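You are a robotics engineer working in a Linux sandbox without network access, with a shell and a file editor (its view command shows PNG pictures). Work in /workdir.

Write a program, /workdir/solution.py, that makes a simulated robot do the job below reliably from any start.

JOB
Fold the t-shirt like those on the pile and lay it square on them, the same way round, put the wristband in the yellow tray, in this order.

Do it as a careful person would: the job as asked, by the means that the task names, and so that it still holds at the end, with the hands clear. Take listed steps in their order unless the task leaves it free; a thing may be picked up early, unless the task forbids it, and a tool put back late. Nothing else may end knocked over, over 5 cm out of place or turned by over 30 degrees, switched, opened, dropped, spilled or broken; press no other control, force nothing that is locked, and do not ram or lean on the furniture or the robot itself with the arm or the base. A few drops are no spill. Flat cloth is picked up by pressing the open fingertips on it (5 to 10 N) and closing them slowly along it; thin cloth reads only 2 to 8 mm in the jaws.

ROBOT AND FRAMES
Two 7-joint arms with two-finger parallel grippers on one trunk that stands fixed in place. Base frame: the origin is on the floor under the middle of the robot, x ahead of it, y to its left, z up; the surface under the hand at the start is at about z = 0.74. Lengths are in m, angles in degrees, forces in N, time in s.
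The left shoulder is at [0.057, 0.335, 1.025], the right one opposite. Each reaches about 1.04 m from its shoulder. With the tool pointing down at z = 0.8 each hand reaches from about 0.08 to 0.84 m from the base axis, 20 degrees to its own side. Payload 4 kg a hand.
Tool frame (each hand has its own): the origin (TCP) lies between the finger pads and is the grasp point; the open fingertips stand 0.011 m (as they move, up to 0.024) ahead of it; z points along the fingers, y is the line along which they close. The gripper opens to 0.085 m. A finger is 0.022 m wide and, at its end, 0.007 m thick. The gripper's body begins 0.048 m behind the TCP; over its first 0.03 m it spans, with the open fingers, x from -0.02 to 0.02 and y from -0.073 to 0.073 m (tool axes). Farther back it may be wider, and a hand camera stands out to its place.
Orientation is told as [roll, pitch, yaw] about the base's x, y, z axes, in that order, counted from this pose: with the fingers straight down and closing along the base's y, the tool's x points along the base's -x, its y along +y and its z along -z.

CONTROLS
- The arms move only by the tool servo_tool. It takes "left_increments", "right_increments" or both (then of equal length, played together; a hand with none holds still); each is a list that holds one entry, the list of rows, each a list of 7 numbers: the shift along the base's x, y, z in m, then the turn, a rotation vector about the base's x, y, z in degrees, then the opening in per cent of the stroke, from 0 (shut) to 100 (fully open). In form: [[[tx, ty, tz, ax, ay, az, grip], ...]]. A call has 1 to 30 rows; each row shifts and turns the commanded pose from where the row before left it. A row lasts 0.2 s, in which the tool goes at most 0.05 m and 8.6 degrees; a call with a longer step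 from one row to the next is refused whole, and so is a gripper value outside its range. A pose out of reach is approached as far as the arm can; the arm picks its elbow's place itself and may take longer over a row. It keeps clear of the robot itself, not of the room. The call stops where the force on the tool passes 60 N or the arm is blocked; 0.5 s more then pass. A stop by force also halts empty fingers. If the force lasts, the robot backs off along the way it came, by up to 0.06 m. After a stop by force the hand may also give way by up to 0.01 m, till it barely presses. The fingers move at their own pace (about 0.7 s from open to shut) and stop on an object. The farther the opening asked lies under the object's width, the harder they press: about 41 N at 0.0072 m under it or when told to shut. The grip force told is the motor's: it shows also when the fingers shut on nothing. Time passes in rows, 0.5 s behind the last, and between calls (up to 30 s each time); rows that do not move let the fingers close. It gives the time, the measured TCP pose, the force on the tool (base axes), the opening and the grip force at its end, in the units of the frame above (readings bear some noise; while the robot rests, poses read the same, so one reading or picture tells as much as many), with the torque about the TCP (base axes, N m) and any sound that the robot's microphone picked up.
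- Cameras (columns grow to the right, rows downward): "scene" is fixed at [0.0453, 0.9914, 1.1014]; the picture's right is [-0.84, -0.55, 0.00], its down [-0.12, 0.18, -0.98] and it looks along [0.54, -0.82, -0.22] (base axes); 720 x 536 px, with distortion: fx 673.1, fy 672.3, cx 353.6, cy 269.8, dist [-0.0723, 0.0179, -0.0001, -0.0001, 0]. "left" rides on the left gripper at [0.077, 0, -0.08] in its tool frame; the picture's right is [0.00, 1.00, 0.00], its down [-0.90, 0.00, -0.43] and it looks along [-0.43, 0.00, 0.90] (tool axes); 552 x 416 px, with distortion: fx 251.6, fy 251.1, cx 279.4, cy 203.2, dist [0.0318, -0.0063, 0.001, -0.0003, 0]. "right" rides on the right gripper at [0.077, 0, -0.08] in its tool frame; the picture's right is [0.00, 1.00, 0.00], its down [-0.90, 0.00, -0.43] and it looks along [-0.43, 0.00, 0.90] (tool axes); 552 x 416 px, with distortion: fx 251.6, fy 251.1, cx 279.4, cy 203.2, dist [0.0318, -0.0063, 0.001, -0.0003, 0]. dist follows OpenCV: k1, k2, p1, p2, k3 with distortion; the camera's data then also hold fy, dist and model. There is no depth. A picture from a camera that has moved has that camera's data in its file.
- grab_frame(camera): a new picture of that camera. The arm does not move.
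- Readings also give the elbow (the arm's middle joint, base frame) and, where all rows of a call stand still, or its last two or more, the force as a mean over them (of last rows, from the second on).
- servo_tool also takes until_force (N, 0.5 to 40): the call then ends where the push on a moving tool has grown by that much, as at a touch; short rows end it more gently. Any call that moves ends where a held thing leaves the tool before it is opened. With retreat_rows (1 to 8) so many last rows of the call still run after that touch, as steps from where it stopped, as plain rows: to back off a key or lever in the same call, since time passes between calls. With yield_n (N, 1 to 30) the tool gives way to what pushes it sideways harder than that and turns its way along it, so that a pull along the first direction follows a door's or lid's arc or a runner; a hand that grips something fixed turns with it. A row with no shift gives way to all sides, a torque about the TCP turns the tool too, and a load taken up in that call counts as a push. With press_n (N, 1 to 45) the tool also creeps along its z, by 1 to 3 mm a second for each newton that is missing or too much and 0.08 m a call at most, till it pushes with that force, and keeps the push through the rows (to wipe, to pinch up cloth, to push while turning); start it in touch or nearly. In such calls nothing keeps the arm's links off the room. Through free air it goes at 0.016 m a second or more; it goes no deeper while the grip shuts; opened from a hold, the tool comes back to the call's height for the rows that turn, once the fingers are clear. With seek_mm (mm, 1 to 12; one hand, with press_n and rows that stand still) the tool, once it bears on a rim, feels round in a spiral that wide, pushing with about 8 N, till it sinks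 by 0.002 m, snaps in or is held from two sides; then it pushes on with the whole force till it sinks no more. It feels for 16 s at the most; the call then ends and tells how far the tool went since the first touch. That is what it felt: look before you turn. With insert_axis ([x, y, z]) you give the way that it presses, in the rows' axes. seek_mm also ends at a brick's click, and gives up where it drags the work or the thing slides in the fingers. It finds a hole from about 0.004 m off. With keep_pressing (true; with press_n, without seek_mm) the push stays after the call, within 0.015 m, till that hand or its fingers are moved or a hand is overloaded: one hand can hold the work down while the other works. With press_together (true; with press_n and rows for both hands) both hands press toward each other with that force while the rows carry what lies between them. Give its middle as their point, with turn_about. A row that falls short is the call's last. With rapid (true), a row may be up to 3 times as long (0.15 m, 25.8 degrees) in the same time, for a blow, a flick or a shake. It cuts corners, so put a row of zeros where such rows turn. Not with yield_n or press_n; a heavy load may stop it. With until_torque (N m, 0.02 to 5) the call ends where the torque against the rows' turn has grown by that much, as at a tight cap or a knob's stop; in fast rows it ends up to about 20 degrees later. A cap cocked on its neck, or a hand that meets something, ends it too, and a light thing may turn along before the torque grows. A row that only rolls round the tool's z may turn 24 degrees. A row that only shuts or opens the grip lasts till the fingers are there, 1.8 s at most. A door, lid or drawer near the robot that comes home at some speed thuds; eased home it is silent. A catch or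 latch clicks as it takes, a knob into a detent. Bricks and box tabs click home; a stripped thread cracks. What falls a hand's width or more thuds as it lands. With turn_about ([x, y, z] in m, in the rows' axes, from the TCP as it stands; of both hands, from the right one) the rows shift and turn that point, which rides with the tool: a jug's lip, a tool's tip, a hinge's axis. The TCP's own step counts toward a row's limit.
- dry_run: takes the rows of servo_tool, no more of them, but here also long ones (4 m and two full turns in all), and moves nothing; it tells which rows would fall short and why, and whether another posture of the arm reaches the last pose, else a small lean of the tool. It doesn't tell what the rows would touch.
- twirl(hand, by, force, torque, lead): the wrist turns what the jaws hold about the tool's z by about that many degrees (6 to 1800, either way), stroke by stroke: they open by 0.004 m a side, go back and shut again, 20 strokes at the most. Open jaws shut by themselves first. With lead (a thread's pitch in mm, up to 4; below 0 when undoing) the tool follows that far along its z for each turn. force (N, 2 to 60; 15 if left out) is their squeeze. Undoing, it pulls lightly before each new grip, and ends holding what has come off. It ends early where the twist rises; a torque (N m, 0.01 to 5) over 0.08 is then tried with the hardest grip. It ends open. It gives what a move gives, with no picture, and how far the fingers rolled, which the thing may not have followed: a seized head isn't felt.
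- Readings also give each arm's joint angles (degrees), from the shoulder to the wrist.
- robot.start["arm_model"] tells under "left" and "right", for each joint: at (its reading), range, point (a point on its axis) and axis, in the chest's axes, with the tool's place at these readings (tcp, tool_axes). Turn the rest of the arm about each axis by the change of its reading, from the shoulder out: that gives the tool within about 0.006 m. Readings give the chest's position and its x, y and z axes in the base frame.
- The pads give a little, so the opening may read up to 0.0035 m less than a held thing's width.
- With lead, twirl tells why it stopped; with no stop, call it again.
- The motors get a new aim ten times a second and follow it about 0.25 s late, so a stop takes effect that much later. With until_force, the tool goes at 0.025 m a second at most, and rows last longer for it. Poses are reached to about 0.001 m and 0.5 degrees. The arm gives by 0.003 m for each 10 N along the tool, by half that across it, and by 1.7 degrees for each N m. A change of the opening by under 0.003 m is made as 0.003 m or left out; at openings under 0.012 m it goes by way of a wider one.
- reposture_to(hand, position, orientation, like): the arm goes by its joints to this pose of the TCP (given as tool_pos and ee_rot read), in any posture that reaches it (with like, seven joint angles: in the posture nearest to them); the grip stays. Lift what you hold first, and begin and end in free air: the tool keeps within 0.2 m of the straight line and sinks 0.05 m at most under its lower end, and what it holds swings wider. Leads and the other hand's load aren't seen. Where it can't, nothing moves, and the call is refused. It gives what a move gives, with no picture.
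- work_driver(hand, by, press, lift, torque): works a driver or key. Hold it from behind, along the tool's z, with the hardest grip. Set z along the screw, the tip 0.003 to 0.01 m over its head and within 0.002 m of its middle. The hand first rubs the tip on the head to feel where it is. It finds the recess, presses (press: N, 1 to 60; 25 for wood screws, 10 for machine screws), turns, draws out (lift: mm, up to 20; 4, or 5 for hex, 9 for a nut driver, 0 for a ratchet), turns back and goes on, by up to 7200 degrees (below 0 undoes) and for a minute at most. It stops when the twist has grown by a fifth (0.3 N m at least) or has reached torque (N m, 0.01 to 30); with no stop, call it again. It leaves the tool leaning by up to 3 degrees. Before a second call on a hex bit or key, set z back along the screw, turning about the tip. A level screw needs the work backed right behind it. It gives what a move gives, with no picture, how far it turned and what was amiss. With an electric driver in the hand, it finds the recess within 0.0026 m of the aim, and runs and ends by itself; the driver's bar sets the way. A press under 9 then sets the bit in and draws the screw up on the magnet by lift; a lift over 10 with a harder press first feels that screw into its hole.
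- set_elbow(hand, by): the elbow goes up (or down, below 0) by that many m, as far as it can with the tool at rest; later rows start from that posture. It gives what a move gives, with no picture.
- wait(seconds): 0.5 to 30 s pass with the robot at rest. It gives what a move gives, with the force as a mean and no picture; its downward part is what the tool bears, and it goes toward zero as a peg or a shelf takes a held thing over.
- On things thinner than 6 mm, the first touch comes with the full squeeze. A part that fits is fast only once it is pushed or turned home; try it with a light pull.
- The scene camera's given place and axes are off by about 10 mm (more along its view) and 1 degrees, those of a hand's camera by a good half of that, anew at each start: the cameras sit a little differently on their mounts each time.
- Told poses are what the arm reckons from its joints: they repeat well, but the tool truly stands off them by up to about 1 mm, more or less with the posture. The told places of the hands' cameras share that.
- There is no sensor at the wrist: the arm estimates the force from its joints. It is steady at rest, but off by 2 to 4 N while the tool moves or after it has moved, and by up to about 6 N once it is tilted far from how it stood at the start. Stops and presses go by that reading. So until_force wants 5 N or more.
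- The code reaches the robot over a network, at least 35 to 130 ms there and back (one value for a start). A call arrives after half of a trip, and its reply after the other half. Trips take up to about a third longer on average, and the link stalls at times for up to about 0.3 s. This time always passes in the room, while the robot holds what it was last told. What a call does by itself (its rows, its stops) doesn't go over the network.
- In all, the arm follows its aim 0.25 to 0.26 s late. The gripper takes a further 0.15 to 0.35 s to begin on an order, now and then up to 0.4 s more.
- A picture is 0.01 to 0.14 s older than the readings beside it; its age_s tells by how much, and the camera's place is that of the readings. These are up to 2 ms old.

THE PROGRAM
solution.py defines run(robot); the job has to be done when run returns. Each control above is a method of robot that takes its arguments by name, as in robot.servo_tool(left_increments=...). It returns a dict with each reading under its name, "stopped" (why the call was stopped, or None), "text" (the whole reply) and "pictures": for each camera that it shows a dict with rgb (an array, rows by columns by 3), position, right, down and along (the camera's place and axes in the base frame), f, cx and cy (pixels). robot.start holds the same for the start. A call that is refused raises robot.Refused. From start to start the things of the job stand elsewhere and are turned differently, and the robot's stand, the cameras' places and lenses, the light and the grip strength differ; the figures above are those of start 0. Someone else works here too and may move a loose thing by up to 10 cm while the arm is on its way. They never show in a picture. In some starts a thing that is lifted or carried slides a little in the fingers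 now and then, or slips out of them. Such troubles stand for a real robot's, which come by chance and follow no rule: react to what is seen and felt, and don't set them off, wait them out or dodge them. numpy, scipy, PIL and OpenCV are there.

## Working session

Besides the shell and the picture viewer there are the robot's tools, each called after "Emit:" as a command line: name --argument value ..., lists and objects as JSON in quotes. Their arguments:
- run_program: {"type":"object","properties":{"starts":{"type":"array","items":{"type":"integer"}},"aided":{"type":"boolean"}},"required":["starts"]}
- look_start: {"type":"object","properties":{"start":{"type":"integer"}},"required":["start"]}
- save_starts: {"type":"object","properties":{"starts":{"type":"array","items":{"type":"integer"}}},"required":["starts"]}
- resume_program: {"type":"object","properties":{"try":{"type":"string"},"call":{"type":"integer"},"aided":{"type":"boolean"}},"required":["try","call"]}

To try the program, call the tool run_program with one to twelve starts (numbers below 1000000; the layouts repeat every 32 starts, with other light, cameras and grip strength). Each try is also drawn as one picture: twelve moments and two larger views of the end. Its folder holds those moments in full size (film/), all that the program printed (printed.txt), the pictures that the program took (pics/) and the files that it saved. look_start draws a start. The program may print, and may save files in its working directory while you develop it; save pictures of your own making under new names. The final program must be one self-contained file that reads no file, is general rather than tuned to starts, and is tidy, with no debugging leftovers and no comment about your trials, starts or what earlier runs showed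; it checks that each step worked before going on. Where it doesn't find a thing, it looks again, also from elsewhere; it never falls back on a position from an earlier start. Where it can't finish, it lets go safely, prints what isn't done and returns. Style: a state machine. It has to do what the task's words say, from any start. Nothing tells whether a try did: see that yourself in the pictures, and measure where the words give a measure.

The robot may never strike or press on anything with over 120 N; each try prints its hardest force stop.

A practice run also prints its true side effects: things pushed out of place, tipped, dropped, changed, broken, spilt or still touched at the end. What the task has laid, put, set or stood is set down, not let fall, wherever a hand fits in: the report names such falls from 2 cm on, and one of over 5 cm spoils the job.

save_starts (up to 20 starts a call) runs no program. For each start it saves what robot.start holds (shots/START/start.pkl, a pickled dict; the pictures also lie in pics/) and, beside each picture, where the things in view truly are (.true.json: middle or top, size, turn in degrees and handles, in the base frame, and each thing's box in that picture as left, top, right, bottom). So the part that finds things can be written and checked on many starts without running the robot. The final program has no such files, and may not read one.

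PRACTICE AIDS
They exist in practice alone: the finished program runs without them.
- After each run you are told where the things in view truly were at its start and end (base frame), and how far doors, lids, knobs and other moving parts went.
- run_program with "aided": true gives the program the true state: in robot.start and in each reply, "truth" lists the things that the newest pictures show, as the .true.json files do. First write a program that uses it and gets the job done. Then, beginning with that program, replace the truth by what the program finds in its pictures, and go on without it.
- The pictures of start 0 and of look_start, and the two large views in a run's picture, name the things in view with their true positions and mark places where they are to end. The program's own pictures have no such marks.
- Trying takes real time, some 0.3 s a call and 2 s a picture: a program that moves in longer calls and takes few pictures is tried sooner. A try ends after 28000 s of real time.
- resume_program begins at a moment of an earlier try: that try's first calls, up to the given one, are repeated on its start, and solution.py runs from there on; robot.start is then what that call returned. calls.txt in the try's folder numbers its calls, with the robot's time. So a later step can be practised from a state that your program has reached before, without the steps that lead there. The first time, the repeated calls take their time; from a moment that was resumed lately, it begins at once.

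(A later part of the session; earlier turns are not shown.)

```bash
cd /workdir && wc -l src/* && cat src/a_head.py && cat src/d_arms.py
```

```text
   69 src/a_head.py
  160 src/b_sight.py
  169 src/c_measure.py
  216 src/d_arms.py
  471 src/e_job.py
 1085 total
"""Fold the t-shirt like those on the pile, lay it on them, then put the wristband in the yellow tray.

The shirt lies face down with its collar away from the robot. It is folded in three two-handed moves:
  1. its right side is carried right over, which turns it face up with one side folded under;
  2. it is lifted along the other fold line, so that the free side hangs, and laid down on that side;
  3. the strip is lifted across its middle and laid on the pile, collar end first.
Each move is aimed from a fresh top view made by the hand cameras, and checked in the next one.
The states, and where each one leads after a setback, are listed in State and PLAN.
"""
import collections
import contextlib
import enum
import math

import cv2
import numpy as np
from scipy import ndimage
from scipy.optimize import least_squares
from scipy.spatial import cKDTree
from scipy.spatial.transform import Rotation

UP = np.array([0.0, 0.0, 1.0])
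TABLE = 0.74            # height of the table top
CLOTH = 0.742           # height of flat cloth
BAND = 0.026            # radius of the wristband
RIM = 0.024             # height of the tray

HANDS = ("left", "right")
SHOULDER = {"left": np.array([0.057, 0.335, 1.025]), "right": np.array([0.057, -0.335, 1.025])}
TIP = 0.0245            # from the TCP to the ends of the shut fingers
WRIST = TIP + 0.309     # from the ends of the shut fingers to the wrist centre
SPAN = (0.285, 0.721)   # how near to its shoulder and how far from it a wrist can be
REACH = 1.02            # how far from its shoulder a hand is sent
STROKE = 0.085          # the widest opening of a gripper


class Setback(Exception):
    """A step did not work out."""


class OutOfReach(Setback):
    """A move fell short although nothing was in its way."""


def unit(vector):
    vector = np.asarray(vector, float)
    return vector / np.linalg.norm(vector)


class Frame:
    """A frame on the table: u runs along its heading, v to the left of that."""

    def __init__(self, origin, yaw):
        self.origin = np.array(origin[:2], float)
        self.yaw = yaw
        self.heading = math.degrees(yaw)
        self.along = np.array([math.cos(yaw), math.sin(yaw), 0.0])
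        self.across = np.cross(UP, self.along)

    def at(self, u, v, z=TABLE):
        return np.append(self.origin, z) + u * self.along + v * self.across

    def local(self, points):
        return (np.asarray(points)[..., :2] - self.origin) @ np.column_stack([self.along, self.across])[:2]

    def moved(self, u, v, turn=0.0):
        return Frame(self.at(u, v), self.yaw + turn)


# ---------------------------------------------------------------------------------------------- arms

REST = {"left": np.array([0.5, 0.25, 1.1]), "right": np.array([0.5, -0.25, 1.1])}
ELBOW_UP = (-3, 20, -20, 69, 7, 92, -16)        # joint angles at rest
ELBOW_OUT = (-28, 37, -80, 68, 37, 102, -41)    # the right arm at rest, leaving room for the left one under it


def aim(azimuth, tilt=0.0):
    """Tool axes with the camera on the side of the azimuth and the fingers leaning that way (degrees)."""
    return Rotation.from_euler("ZY", [azimuth, -tilt], degrees=True).as_matrix() @ np.diag([1.0, -1.0, -1.0])


def turned(axes, about, degrees):
    return Rotation.from_rotvec(unit(about) * degrees, degrees=True).as_matrix() @ axes


def shortfall(opening):
    """By how much the fingertips stand back, at this opening, from where they are when shut."""
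    return 0.0571 - math.sqrt(0.0571 ** 2 - (opening / 2 - 0.0046) ** 2)


def within_reach(hand, tip, axes):
    """The axes leant by the least that leaves the wrist neither too near to the shoulder nor too far from it."""
    distance = np.linalg.norm(tip - SHOULDER[hand])
    outward = (tip - SHOULDER[hand]) / distance
    angle = math.acos(np.clip(outward @ axes[:, 2], -1, 1))
    least, most = (math.acos(np.clip((distance ** 2 + WRIST ** 2 - span ** 2) / (2 * distance * WRIST), -1, 1))
                   for span in SPAN)
    change = np.clip(angle, least, most) - angle
    return turned(axes, np.cross(outward, axes[:, 2]), math.degrees(change)) if change else axes


def upright(hand, tip, azimuth, wanted=0):
    """Tool axes at this azimuth, with the tilt nearest to the wanted one that the arm reaches and has room for."""
    inward = 1 if hand == "right" else -1
    for tilt in sorted(range(-40, 66), key=lambda value: abs(value - wanted)):
        wrist = tip - WRIST * aim(azimuth, tilt)[:, 2]
        crowds_other_arm = inward * wrist[1] > 0.15 and wrist[0] < 0.45
        if 0.29 <= np.linalg.norm(wrist - SHOULDER[hand]) <= 0.705 and not crowds_other_arm:
            return aim(azimuth, tilt)
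    return aim(azimuth, 55)


def azimuth_of(hand, point):
    """The direction from the hand's shoulder to a point."""
    return math.degrees(math.atan2(point[1] - SHOULDER[hand][1], point[0] - SHOULDER[hand][0]))


def lean_for(hand, tip):
    """How far the fingers have to lean away from the shoulder to reach a point."""
    return math.degrees(math.asin(upright(hand, tip, azimuth_of(hand, tip))[2, 0]))


class Goal:
    """Where a hand's fingertips go, how it is turned and how far it opens; what is left out stays as it is."""

    def __init__(self, tip=None, axes=None, opening=None):
        self.tip = None if tip is None else np.array(tip, float)
        self.axes = axes
        self.opening = opening

    def after(self, before):
        return Goal(*(old if new is None else new for new, old in zip(vars(self).values(), vars(before).values())))


class Arms:
    """Moves the fingertips along straight lines between goals."""

    def __init__(self, robot):
        self.robot = robot
        self.reading = dict(robot.start)
        self.now = {hand: self.measured(hand) for hand in HANDS}

    def measured(self, hand):
        axes = Rotation.from_euler("xyz", self.reading[hand + "_ee_rot"], degrees=True).as_matrix()
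        axes = axes @ np.diag([-1.0, 1.0, -1.0])
        return Goal(self.reading[hand + "_tool_pos"] + TIP * axes[:, 2], axes, self.opening(hand))

    def opening(self, hand):
        return self.reading[hand + "_opening"]

    def load(self, hand):
        return np.linalg.norm(self.reading[hand + "_force"])

    def tip(self, hand):
        return self.now[hand].tip.copy()

    def axes(self, hand):
        return self.now[hand].axes

    def holds(self, hand):
        return self.opening(hand) > self.now[hand].opening + 0.001 and self.reading[hand + "_finger_force"] > 1.5

    def take_stock(self, hands):
        """Goes on from where the hands truly are."""
        for hand in hands:
            here = self.measured(hand)
            self.now[hand] = Goal(here.tip, here.axes, self.now[hand].opening)

    @staticmethod
    def row(before, after):
        shift = (after.tip - TIP * after.axes[:, 2]) - (before.tip - TIP * before.axes[:, 2])
        turn = Rotation.from_matrix(after.axes @ before.axes.T).as_rotvec(degrees=True)
        return [float(value) for value in (*shift, *turn, np.clip(100 * after.opening / STROKE, 0, 100))]

    def steps(self, start, goals, stride):
        """The poses of both hands, row by row, from a start to the next goals."""
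        ends = {hand: goals[hand].after(start[hand]) for hand in HANDS if hand in goals}
        longest = max(np.linalg.norm(end.tip - start[hand].tip) for hand, end in ends.items())
        ramp = goals.get("ramp", 1)
        for count in range(max(goals.get("rows", 1), math.ceil(longest / stride - 1e-6)), 120):
            poses = [start]
            for part in np.cumsum(np.convolve(np.ones(count), np.ones(ramp))) / (count * ramp):
                pose = dict(start)
                for hand, end in ends.items():
                    begin = start[hand]
                    tip = begin.tip + part * (end.tip - begin.tip)
                    turn = Rotation.from_matrix(end.axes @ begin.axes.T).as_rotvec()
                    axes = within_reach(hand, tip, Rotation.from_rotvec(part * turn).as_matrix() @ begin.axes)
                    pose[hand] = Goal(tip, axes, begin.opening + part * (end.opening - begin.opening))
                poses.append(pose)
            rows = np.array([self.row(a[hand], b[hand]) for a, b in zip(poses, poses[1:]) for hand in ends])
            if np.linalg.norm(rows[:, :3], axis=1).max() < 0.0495 and np.linalg.norm(rows[:, 3:6], axis=1).max() < 8.5:
                return poses[1:]
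        raise Setback("a move cannot be planned")

    def move(self, *waypoints, stride=0.045, per_call=30, slack=0.012, **options):
        """Goes through waypoints, each a dict of a goal for each hand that moves and perhaps a least row count."""
        hands = [hand for hand in HANDS if any(hand in goals for goals in waypoints)]
        if not hands:
            return
        poses = [self.now]
        for goals in waypoints:
            poses += self.steps(poses[-1], goals, stride)
        calls = math.ceil((len(poses) - 1) / per_call)
        for batch in np.array_split(np.arange(1, len(poses)), calls):
            rows = {hand + "_increments": [[self.row(poses[i - 1][hand], poses[i][hand]) for i in batch]]
                    for hand in hands}
            reply = self.robot.servo_tool(**rows, **options)
            self.reading.update(reply)
            self.now = dict(poses[batch[-1]])
            astray = max(np.linalg.norm(self.measured(hand).tip - self.tip(hand)) for hand in hands)
            if reply["stopped"] or astray > min(slack, 0.012):
                self.take_stock(hands)
            if reply["stopped"]:
                lagging = "blocked" in reply["stopped"] and max(self.load(hand) for hand in hands) < 12
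                raise (OutOfReach if lagging else Setback)("a move was stopped: " + reply["stopped"])
            if astray > slack:
                raise OutOfReach("a move fell short")

    def feel(self, hand, tip, force):
        """Goes slowly toward a point, but only until the hand touches something."""
        with contextlib.suppress(Setback):
            self.move({hand: Goal(tip)}, stride=0.005, slack=0.004, until_force=force)

    def rise(self, height):
        """Lifts the hands that are lower; if they cannot go straight up, they also head for their resting places."""
        def way_up(part):
            return {hand: Goal(np.append((self.tip(hand) + part * (REST[hand] - self.tip(hand)))[:2], height))
                    for hand in HANDS if self.tip(hand)[2] < height - 0.02}

        try:
            self.move(way_up(0))
        except OutOfReach:
            self.move(way_up(0.3))

    def regroup(self, **postures):
        """Takes the hands to their resting places and the arms into known postures, which leave room for a move."""
        goals = {hand: Goal(REST[hand], aim(0), 0.0) for hand in postures}
        self.rise(0.9)
        joints = {hand: self.reading[hand + "_joint angles"] for hand in postures}
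        if all(angles[5] > 0 and abs(angles[6]) < 110 for angles in joints.values()):
            with contextlib.suppress(OutOfReach):
                self.move(goals)
        for hand, posture in postures.items():
            if np.abs(np.subtract(self.reading[hand + "_joint angles"], posture)).max() > 15:
                self.reading.update(self.robot.reposture_to(hand=hand, position=(REST[hand] + TIP * UP).tolist(),
                                                            orientation=[0, 0, 180], like=list(posture)))
                self.take_stock([hand])
        self.move(goals)

    def release(self):
        """Sets down gently whatever the hands hold, lets go of it and rises."""
        self.reading.update(self.robot.wait(seconds=0.5))
        self.take_stock(HANDS)
        holders = [hand for hand in HANDS if self.holds(hand)]
        if holders:
            with contextlib.suppress(Setback):
                self.move({hand: Goal(np.minimum(self.tip(hand), [np.inf, np.inf, 0.85])) for hand in holders},
                          per_call=13)
            for hand in holders:
                self.feel(hand, np.append(self.tip(hand)[:2], TABLE + 0.004), 6)
        shut = [hand for hand in HANDS if hand in holders or self.opening(hand) < 0.01 and self.tip(hand)[2] < 0.85]
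        if shut:
            self.move({"rows": 3, **{hand: Goal(opening=self.opening(hand) + 0.025) for hand in shut}})
        self.rise(0.9)


class Pinch:
    """Open fingertips pressed on cloth on either side of a point; the hand slides so far while they shut."""

    def __init__(self, point, axes, gap, depth, slide=(0.0, 0.0, 0.0)):
        self.point = point + UP * (0.008 * abs(axes[2, 0]) - depth)
        self.axes = axes
        self.gap = gap
        self.slide = np.array(slide)

    def above(self, height, shut=False):
        return Goal(self.point + height * UP, self.axes, 0.0 if shut else self.gap)

    def stage(self, asked, reached):
        """Asks the fingers to shut by a part of the gap, and keeps their pressure at the part they have reached."""
        tip = self.point + asked * self.slide + shortfall(self.gap * (1 - reached)) * self.axes[:, 2]
        return Goal(tip, opening=self.gap * (1 - asked))
```

```bash
cd /workdir && cat src/e_job.py
```

```text
# ---------------------------------------------------------------------------------------------- the job

ONE_LAYER = 0.0022      # least opening of fingers that hold a pinch of one layer of cloth
TWO_LAYERS = 0.0044
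WAIST = 0.008           # by how much the strip's middle comes out narrower than its fold lines are aimed
COLLAR_LEAD = 0.032     # by how much the collar half is longer than the hem half, which it has to cover
INSET = {"left": 0.078, "right": 0.074}     # held so far from its edges, the strip hangs with its sides folded
STRETCH = 0.032         # by how much the hands move apart to keep the strip taut
RAMP, CLEAR, SPLIT = 1, 0.03, False
NEAT = 0.025            # how far the folded shirt's edges may lie off those of the pile
RELAY = np.array([0.56, 0.0])               # where the wristband is passed from one hand to the other


class State(enum.Enum):
    SURVEY = "survey"
    TURN_OVER = "turn_over"
    INSPECT = "inspect"
    TUCK_SIDE = "tuck_side"
    STACK = "stack"
    CHECK_PILE = "check_pile"
    FIND_BAND = "find_band"
    TAKE_BAND = "take_band"
    RELAY_BAND = "relay_band"
    PUT_BAND = "put_band"
    CHECK_TRAY = "check_tray"
    DONE = "done"


# For each state: how many setbacks it may meet, and the state that follows one.
PLAN = {State.SURVEY: (3, State.SURVEY),
        State.TURN_OVER: (2, State.INSPECT),
        State.INSPECT: (3, State.INSPECT),
        State.TUCK_SIDE: (2, State.INSPECT),
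        State.STACK: (2, State.INSPECT),
        State.CHECK_PILE: (2, State.CHECK_PILE),
        State.FIND_BAND: (2, State.FIND_BAND),
        State.TAKE_BAND: (6, State.FIND_BAND),
        State.RELAY_BAND: (5, State.FIND_BAND),
        State.PUT_BAND: (5, State.FIND_BAND),
        State.CHECK_TRAY: (3, State.FIND_BAND)}
MOST_STEPS = 60


class Job:
    """The state machine: each state is a method that does one step and returns the next state."""

    def __init__(self, robot):
        self.robot = robot
        self.arms = Arms(robot)
        self.mounts = {hand: np.zeros(6) for hand in HANDS}
        self.setbacks = collections.Counter()
        self.undone = {"shirt": "the shirt is not folded and laid on the pile",
                       "wristband": "the wristband is not in the yellow tray"}
        self.flat = self.shirt = self.pile = self.tray = self.band = None
        self.shirt_y = self.half_width = None
        self.lifted = False
        self.holder = self.lean = self.offset = self.grip_height = None

    def work(self):
        state = State.SURVEY
        for _ in range(MOST_STEPS):
            state = self.step(state)
            if state is State.DONE:
                break
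        with contextlib.suppress(Setback, self.robot.Refused):
            self.arms.release()
            self.arms.regroup(left=ELBOW_UP, right=ELBOW_UP)
        print("Not done: %s." % "; ".join(self.undone.values()) if self.undone else "The job is done.")

    def step(self, state):
        try:
            return getattr(self, state.value)()
        except (Setback, self.robot.Refused, ValueError) as trouble:
            print("Setback in %s: %s" % (state.name, trouble))
        with contextlib.suppress(Setback, self.robot.Refused):
            self.arms.release()
        self.setbacks[state] += 1
        allowed, fallback = PLAN[state]
        return fallback if self.setbacks[state] <= allowed else State.DONE

    # ------------------------------------------------------------------ looking

    def view(self, hand):
        return View(hand, self.robot.grab_frame(camera=hand)["pictures"][hand], self.arms.opening(hand) < 0.01)

    def views_from(self, state, **places):
        """Pictures with the fingertips at (x, y, z, azimuth, tilt); each setback of the state shifts those places."""
        shift = ((0, 0, 0), (-0.02, 0.05, 0.03), (0.02, -0.05, 0.02), (-0.04, 0, 0.05))[self.setbacks[state] % 4]
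        self.arms.rise(0.88)
        self.arms.move({hand: Goal(np.add(place[:3], shift), aim(*place[3:]), 0.0) for hand, place in places.items()})
        return [self.view(hand) for hand in places]

    def look_at_pile(self, state, middle):
        x, y = middle
        views = [self.views_from(state, right=(x - 0.072, y + aside, 1.235, 0, 10))[0] for aside in (0.13, 0)]
        return Pile(views[::-1], self.mounts, middle)

    def lies_as_seen(self, mask, points):
        """Whether the cloth round these points, under the hands, still lies where the mask has it."""
        top = TopView([self.view(hand) for hand in HANDS], self.mounts)
        near = np.min([np.linalg.norm(top.xy - point[:2], axis=2) for point in points], axis=0) < 0.08
        cloth = top.maps["blue"] > BLUE_LEVEL
        bare = ~cloth & (top.maps["light"] > BARE_LEVEL)
        added = cloth & ~ndimage.binary_dilation(mask, iterations=8)
        missing = bare & ndimage.binary_erosion(mask, iterations=8)
        changed = (added | missing) & near & top.seen & ~self.pile.covers(top.xy, 0.02)
        return changed.sum() * CELL ** 2 < 0.001

    def survey(self):
        """Looks over the table, sets the cameras right and measures the spread shirt and the pile."""
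        self.arms.regroup(left=ELBOW_UP, right=ELBOW_UP)
        views = self.views_from(State.SURVEY, left=(0.5, 0.5, 1.15, 90, 10), right=(0.5, -0.45, 1.15, -90, 10))
        for x, tilt in ((0.66, 20), (0.34, 10)):
            views += self.views_from(State.SURVEY, left=(x, 0.3, 1.17, 0, tilt), right=(x, -0.15, 1.17, 0, tilt))
        top = TopView(views, self.mounts)
        if len(top.cloths()) < 2:
            raise Setback("the shirt and the pile are not both in view")
        self.mounts = calibrate(views, top.xy[top.cloths()[0]])
        top = TopView(views, self.mounts)
        shirt, pile = top.cloths()[:2]
        self.pile = self.look_at_pile(State.SURVEY, top.xy[pile].mean(0))
        self.flat = FlatShirt(top, shirt, 2 * self.pile.length - 0.01)
        self.shirt_y = self.flat.frame.origin[1]
        self.half_width = (self.pile.width + WAIST) / 2
        top = TopView(views, self.mounts, TABLE + 0.015)
        band = band_in(top)
        self.band = band and band.middle
        self.tray = tray_in(top) or self.search(tray_in, "yellow tray", None)
        return State.TURN_OVER

    def inspect(self):
        """Looks at the shirt on the table, checks the last fold and goes on by how far the shirt has come."""
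        self.arms.regroup(left=ELBOW_UP, right=ELBOW_UP)
        edge, y = self.pile.frame.origin[0], self.shirt_y
        views = []
        for x, tilt in ((edge + 0.12, 10), (edge + 0.38, 20)):
            views += self.views_from(State.INSPECT, left=(x, y + 0.14, 1.17, 0, tilt),
                                     right=(x, y - 0.14, 1.17, 0, tilt))
        top = TopView(views, self.mounts)
        beside_pile = top.cloths(~self.pile.covers(top.xy, 0.012))
        masks = [mask for mask in beside_pile if abs(top.xy[mask][:, 1].mean() - y) < 0.25]
        if not masks:
            if self.lifted:
                return State.CHECK_PILE
            raise Setback("the shirt is not in view")
        if emblem_in(top, masks[0]) is None:
            return State.SURVEY
        self.shirt = shirt = TurnedShirt(top, masks[0], self.flat)
        folds = [-shirt.right, shirt.left] if shirt.narrow else [-shirt.right]
        misfit = max(abs(fold @ [1, u] - self.half_width) for fold in folds for u in (0.08, 0.62))
        if abs(shirt.hem) > 0.06 or misfit > 0.06:
            raise Setback("the shirt does not lie flat and straight")
        return State.STACK if shirt.narrow else State.TUCK_SIDE

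    # ------------------------------------------------------------------ handling cloth

    def take_cloth(self, mask, thickness, rows, **pinches):
        """Pinches the cloth with both hands; one that gets too little spreads it out again and presses harder."""
        arms = self.arms
        arms.move({hand: pinch.above(0.1, shut=True) for hand, pinch in pinches.items()})
        if not self.lies_as_seen(mask, [pinch.point for pinch in pinches.values()]):
            raise Setback("the shirt has been moved")
        arms.move(*({hand: pinch.above(height) for hand, pinch in pinches.items()} for height in (0.06, 0.016)))

        def stages(parts):
            return [{hand: pinch.stage(asked, reached) for hand, pinch in pinches.items()}
                    for asked, reached in zip([*parts[1:], parts[-1]], parts)]

        parts = np.linspace(0, 1, rows + 1)
        for attempt in range(3):
            if attempt:
                arms.move(*stages(parts[::-1]))
                for pinch in pinches.values():
                    pinch.point = pinch.point - 0.001 * UP
            arms.move({"rows": 2, **{hand: pinch.stage(0, 0) for hand, pinch in pinches.items()}}, *stages(parts))
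            pinches = {hand: pinch for hand, pinch in pinches.items() if arms.opening(hand) < thickness}
            if not pinches:
                break
        if min(arms.opening(hand) for hand in HANDS) < ONE_LAYER:
            raise Setback("the cloth stays on the table")
        self.carry({hand: Goal(arms.tip(hand) + 0.03 * UP) for hand in HANDS})

    def carry(self, *waypoints):
        """Moves the held cloth; a move that falls short is taken up again toward its end."""
        try:
            self.arms.move(*waypoints, stride=0.04, per_call=19 if waypoints[0].get('ramp', 1) > 1 else 13)
        except OutOfReach:
            self.arms.move(waypoints[-1], stride=0.04, per_call=13, slack=0.04)
        if min(self.arms.opening(hand) for hand in HANDS) < 0.001:
            raise Setback("the cloth has slipped from the fingers")

    def let_go(self, away, tilt=0.0):
        """Opens the fingers and draws them off the cloth: along it, tilting them that way, and then up and apart."""
        arms, about = self.arms, np.cross(away, UP)
        apart = {"left": np.array([0, 0.03, 0.06]), "right": np.array([0, 0, 0.06])}
        arms.move({hand: Goal(opening=0.03) for hand in HANDS},
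                  {hand: Goal(arms.tip(hand) + away, turned(arms.axes(hand), about, tilt)) for hand in HANDS},
                  {hand: Goal(arms.tip(hand) + 1.25 * away + apart[hand]) for hand in HANDS})

    # ------------------------------------------------------------------ folding

    def free_place(self, far_hold):
        """A frame for the turned shirt that is clear of the pile and the tray, with its far hold within reach."""
        taken = max(self.pile.outline[:, 1].max(), self.tray.middle[1] + self.tray.size[1] / 2)
        least = taken + 0.025 + self.half_width
        for y in np.append(np.arange(-0.03, least, -0.005), least):
            frame = Frame((self.pile.frame.origin[0] - 0.012, y), 0.0)
            if np.linalg.norm(frame.at(*far_hold) - SHOULDER["right"]) < REACH - 0.025:
                break
        return frame

    def turn_over(self):
        """Carries the right side over by its hem corner and its sleeve's upper edge, which keeps the shoulder taut."""
        flat, half, gap = self.flat, self.half_width, 0.044
        near_v, far_v = flat.width / 2 + 0.002 - gap, flat.cuff - 0.094
        near_u = max(0.016, self.pile.frame.origin[0] + 0.01 - flat.frame.at(0, -near_v)[0])
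        far_u = flat.sleeve_edge @ [1, far_v] - 0.016
        twist = math.degrees(math.atan(-flat.sleeve_edge[1]))
        place = self.free_place((far_u, far_v))
        near_slide = flat.frame.across * gap / 2
        far_slide = turned(near_slide, UP, -twist)
        corner, sleeve = flat.frame.at(near_u, -near_v) - near_slide, flat.frame.at(far_u, -far_v) - far_slide
        self.arms.regroup(left=ELBOW_UP, right=ELBOW_OUT)
        self.take_cloth(flat.mask, ONE_LAYER, 5,
                        left=Pinch(corner, aim(flat.frame.heading, -20), gap, 0.0012, near_slide),
                        right=Pinch(sleeve, upright("right", sleeve, flat.frame.heading - twist), gap, 0.0012,
                                    far_slide))

        def both(near, far, roll, azimuth):
            """Goals with the holds at (v, height) in the turned shirt's frame."""
            near_axes = turned(aim(0, -10), place.along, -roll)
            return {"left": Goal(place.at(near_u, near[0], TABLE + near[1]), near_axes),
                    "right": Goal(place.at(far_u, far[0], TABLE + far[1]), aim(azimuth, 9))}

        near_z, far_z = near_v + half + 0.03, far_v + half - 0.052
        near_end, far_end = near_v + 0.018, far_v - 0.008
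        self.shirt_y = place.at(0, 0.08)[1]
        self.carry(both((-half - 0.047, near_z), (-half - 0.155, far_z), 20, 0))
        self.carry(both((0.05 - half, near_z), (0.06 - half, far_z), 20, 0),
                   both((near_end - 0.01, 0.04), (near_end - 0.01, 0.09), 0, twist),
                   both((near_end, 0.016), (far_end, 0.016), 0, twist))
        self.let_go(0.012 * place.across)
        return State.INSPECT

    def tuck_side(self):
        """Lifts the left fold line till the side hangs free, and draws that side flat under the shirt."""
        frame, half, gap = self.shirt.frame, self.half_width, 0.052
        near_u = max(self.shirt.hem + 0.03, self.pile.frame.origin[0] + 0.02 - frame.at(0, half)[0])
        far_u = self.flat.length - 0.075
        spots = {"left": frame.at(near_u, half), "right": frame.at(far_u, half)}
        axes = {hand: upright(hand, spot, frame.heading) for hand, spot in spots.items()}
        slide, held, stretch = -frame.across * gap / 2, half - gap / 2, 0.014
        self.arms.regroup(left=ELBOW_UP, right=ELBOW_OUT)
        self.take_cloth(self.shirt.mask, ONE_LAYER, 6,
                        **{hand: Pinch(spots[hand], axes[hand], gap, 0.0012, slide) for hand in HANDS})

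        def both(v, height, *rolls):
            """Goals with the fold line taut at (v, height) in the shirt's frame."""
            return {hand: Goal(frame.at(u, v, TABLE + height), turned(axes[hand], frame.along, -roll))
                    for hand, u, roll in zip(HANDS, (near_u - stretch, far_u + stretch), rolls)}

        self.shirt_y = frame.at(self.flat.length / 2, 0)[1]
        self.carry(both(0.02 - half, half + held + 0.003, 15, 0))
        self.carry(both(-0.045, 0.11, 22, 5), both(0.02, 0.045, 22, 5), both(held + 0.015, 0.016, 30, 10))
        self.let_go(0.02 * frame.across)
        return State.INSPECT

    def landing(self, side, height):
        """How far back over the pile the left hand reaches, and the lean it had best have when it takes the strip."""
        pile = self.pile
        for back in pile.length + np.arange(0.02, -0.03, -0.003):
            tip = pile.frame.at(back, side, pile.top + height)
            if np.linalg.norm(tip - SHOULDER["left"]) < REACH:
                break
        fingers = within_reach("left", tip, aim(pile.frame.heading - 90))[:, 2]
        return back, np.clip(math.degrees(math.atan2(-fingers[1], -fingers[2])) - 20, 20, 33)

    def stack(self):
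        """Lifts the strip across its middle, by both layers of each side, and lays it on the pile, ends first."""
        arms, frame, gap = self.arms, self.shirt.frame, 0.065
        self.pile = pile = self.look_at_pile(State.STACK, self.pile.middle)
        u = (self.flat.length - COLLAR_LEAD) / 2
        hang = self.flat.length - u - gap / 2
        left, right = self.shirt.left @ [1, u], self.shirt.right @ [1, u]
        middle = (left + right) / 2
        holds = {"left": left - INSET["left"], "right": right + INSET["right"]}
        sides = {hand: holds[hand] - middle + way * STRETCH / 2 for hand, way in zip(HANDS, (1, -1))}
        back, lean = self.landing(sides["left"], hang + CLEAR)
        leans = {"left": lean, "right": 0}
        axes = {hand: aim(frame.heading - 90, leans[hand]) for hand in HANDS}
        arms.regroup(left=ELBOW_UP, right=ELBOW_UP)
        self.take_cloth(self.shirt.mask, TWO_LAYERS, 7,
                        **{hand: Pinch(frame.at(u, holds[hand]), axes[hand], gap, 0.0007) for hand in HANDS})

        def over_pile(along, height):
            """Goals with the held ridge so far along the pile and so high over it, however the hands must lean."""
            goals = {}
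            for hand in HANDS:
                tip = pile.frame.at(along, sides[hand], pile.top + height)
                leant = within_reach(hand, tip, aim(pile.frame.heading - 90, leans[hand]))
                goals[hand] = Goal(tip + 0.016 * (leant[:, 2] - axes[hand][:, 2]), leant)
            return goals

        touchdown = (back - 0.005, hang + 0.005)
        slope = np.linspace(touchdown, (gap / 2 + 0.035, 0.04), 4)[1:]
        self.lifted = True
        self.carry({"ramp": RAMP, **{hand: Goal(frame.at(u, middle + sides[hand], pile.top + hang + CLEAR))
                                     for hand in HANDS}})
        self.carry({"ramp": RAMP, **over_pile(back, hang + CLEAR)})
        self.carry({"rows": 8, **over_pile(*touchdown)})
        if SPLIT:
            self.carry(over_pile(*slope[0]))
            slope = slope[1:]
        self.carry(*(over_pile(*point) for point in slope), over_pile(gap / 2 + 0.004, 0.02))
        self.let_go(0.004 * UP - 0.04 * pile.frame.along, 16)
        arms.move({"left": Goal(arms.tip("left") + [0.08, 0.12, 0.08]),
                   "right": Goal(arms.tip("right") + [0.08, 0, 0.06])})
        return State.CHECK_PILE

    def check_pile(self):
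        """Makes sure that the pile has grown by a shirt, and measures how square that one lies."""
        self.arms.regroup(left=ELBOW_UP, right=ELBOW_UP)
        stacked = self.look_at_pile(State.CHECK_PILE, self.pile.middle)
        if stacked.top < self.pile.top + 0.008:
            raise Setback("the pile has not grown")
        misfit = np.abs(self.pile.bounds(stacked.outline) - self.pile.bounds(self.pile.outline)).max()
        if misfit > NEAT:
            self.undone["shirt"] = "the folded shirt lies %.0f mm off the edges of the pile" % (1000 * misfit)
        else:
            del self.undone["shirt"]
        return State.FIND_BAND

    # ------------------------------------------------------------------ the wristband

    def small_things(self, hand):
        """A top view at the height of the wristband and the tray, from where the hand is."""
        return TopView([self.view(hand)], self.mounts, TABLE + 0.012)

    def search(self, finder, name, last_seen):
        """Looks for a thing where it was last seen, then all over the table."""
        spots = [] if last_seen is None else [last_seen]
        spots += [(x, y) for y in (0.55, 0.15, -0.2, -0.55) for x in (0.7, 0.4)]
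        for x, y in spots:
            hand = "left" if y > 0 else "right"
            azimuth = azimuth_of(hand, (x, y))
            self.arms.regroup(left=ELBOW_UP, right=ELBOW_UP)
            self.arms.move({hand: Goal(np.array([x, y, 1.05]) - 0.1 * aim(azimuth)[:, 0], aim(azimuth, 15))})
            found = finder(self.small_things(hand))
            if found is not None:
                return found
        raise Setback("the %s is nowhere to be seen" % name)

    def in_tray(self, band):
        return self.tray.nearest_side(band)[0] > BAND - 0.003

    def find_band(self):
        self.tray = self.search(tray_in, "yellow tray", self.tray.middle)
        self.band = self.search(band_in, "wristband", self.band).middle
        return State.CHECK_TRAY if self.in_tray(self.band) else State.TAKE_BAND

    def hover_over_band(self, hand, axes, distance):
        """Holds the open fingers over the wristband, and follows it if it is no longer where it was."""
        for _ in range(4):
            self.arms.move({hand: Goal(np.append(self.band, TABLE) - distance * axes[:, 2], axes, STROKE)})
            band = band_in(self.small_things(hand))
            if band is None:
                break
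            shift, self.band = np.linalg.norm(band.middle - self.band), band.middle
            if shift < 0.01:
                return band
        raise Setback("the wristband is not under the hand")

    def take_band(self):
        """Takes the wristband by its wall, one finger inside it; if it leans on the tray, by its raised side."""
        arms = self.arms
        hand = self.holder = "left" if self.band[1] > RELAY[1] + 0.13 else "right"
        end = RELAY if hand == "left" else self.tray.middle
        self.lean = 5 + max(lean_for(hand, np.append(spot, TABLE)) for spot in (self.band, end))
        axes = aim(azimuth_of(hand, self.band), self.lean)
        arms.regroup(**{other: ELBOW_UP for other in HANDS if other != hand})
        for distance in (0.15, 0.08):
            band = self.hover_over_band(hand, axes, distance)
        inside, outward = self.tray.nearest_side(self.band)
        height = 0.004 + 0.011 * abs(axes[2, 0])
        toward = axes[:, 1] * (-1) ** self.setbacks[State.TAKE_BAND]
        if abs(inside) < BAND - 0.003:
            height, toward = RIM + 0.003, math.copysign(1, inside) * outward
            axes = aim(math.degrees(math.atan2(toward[1], toward[0])) % 180 - 90)
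        elif band.size[0] < 0.84 * band.size[1]:
            self.topple(hand, band, axes)
            return State.FIND_BAND
        self.offset = np.array([0, math.copysign(BAND, toward @ axes[:, 1]), 0])
        wall = np.append(self.band, TABLE + height) + axes @ self.offset
        arms.move({hand: Goal(wall + 0.06 * UP, axes, 0.038)}, {"rows": 2, hand: Goal(wall + 0.025 * UP)})
        arms.feel(hand, wall, 8)
        if arms.tip(hand)[2] > wall[2] + 0.007:
            raise Setback("a finger has landed on something")
        arms.move({"rows": 5, hand: Goal(opening=0.0)}, {"rows": 2, hand: Goal()})
        self.grip_height = min(arms.tip(hand)[2] - TABLE, 0.012)
        azimuth = math.degrees(math.atan2(axes[1, 0], axes[0, 0]))
        self.carry_band(np.append(self.band, TABLE + height + 0.01), azimuth=azimuth)
        return State.RELAY_BAND if hand == "left" else State.PUT_BAND

    def topple(self, hand, band, axes):
        """Lays the wristband flat again when it stands on its edge."""
        way = band.frame.along * math.copysign(1, band.frame.local(RELAY)[0])
        top = np.append(band.middle, TABLE + 1.6 * BAND)
        self.arms.move({hand: Goal(top - 0.04 * way + 0.05 * UP, axes, 0.0)}, {"rows": 3, hand: Goal(top - 0.04 * way)})
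        self.arms.feel(hand, top + 0.02 * way, 8)

    def carry_band(self, *bottoms, azimuth=None):
        """Takes the middle of the held wristband's underside through these points."""
        arms, hand = self.arms, self.holder
        for bottom in bottoms:
            axes = aim(azimuth_of(hand, bottom) if azimuth is None else azimuth, self.lean)
            try:
                arms.move({hand: Goal(bottom + axes @ self.offset + self.grip_height * UP, axes)}, stride=0.03)
            finally:
                self.band = (arms.tip(hand) - arms.axes(hand) @ self.offset)[:2]
            if not arms.holds(hand):
                raise Setback("the wristband is not in the fingers")

    def set_band_down(self, floor):
        arms, hand = self.arms, self.holder
        arms.feel(hand, np.append(arms.tip(hand)[:2], floor + self.grip_height - 0.0015), 6)
        arms.move({"rows": 3, hand: Goal(opening=0.03)}, {"rows": 2, hand: Goal()},
                  {hand: Goal(arms.tip(hand) + 0.14 * UP)})

    def relay_band(self):
        """Sets the wristband down where the right hand, which reaches the tray, can take it."""
        self.carry_band(np.append(RELAY, TABLE + 0.015))
        self.set_band_down(TABLE)
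        return State.TAKE_BAND

    def put_band(self):
        """Carries the wristband low past the pile, makes sure of the tray under it and sets it down there."""
        over = TABLE + RIM + 0.012
        ways = [self.band]
        clear = max(self.tray.middle[1] + 0.15, self.pile.outline[:, 1].max() + 0.08)
        if self.band[1] > clear:
            ways.append((self.tray.middle[0], clear))
        self.carry_band(*(np.append(way, over) for way in ways))
        middle = self.tray.middle
        for _ in range(5):
            self.carry_band(np.append(middle, over), azimuth=np.clip(self.tray.frame.heading, -40, 40))
            tray = tray_in(self.small_things(self.holder), in_part=True)
            if tray is None:
                break
            shift, middle = np.linalg.norm(tray.middle - middle), tray.middle
            if shift < 0.015:
                self.tray = tray
                self.set_band_down(TABLE + 0.004)
                return State.CHECK_TRAY
        raise Setback("the tray is not under the hand")

    def check_tray(self):
        self.arms.rise(0.88)
        azimuth = azimuth_of("right", self.tray.middle)
        lookout = np.append(self.tray.middle, 0.95) - 0.08 * aim(azimuth)[:, 0]
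        self.arms.move({"right": Goal(lookout, aim(azimuth, 15), 0.0)})
        top = self.small_things("right")
        tray, band = tray_in(top), band_in(top)
        self.tray = tray or self.tray
        if tray is None or band is None or not self.in_tray(band.middle):
            raise Setback("the wristband does not show in the tray")
        del self.undone["wristband"]
        return State.DONE


def run(robot):
    Job(robot).work()
```

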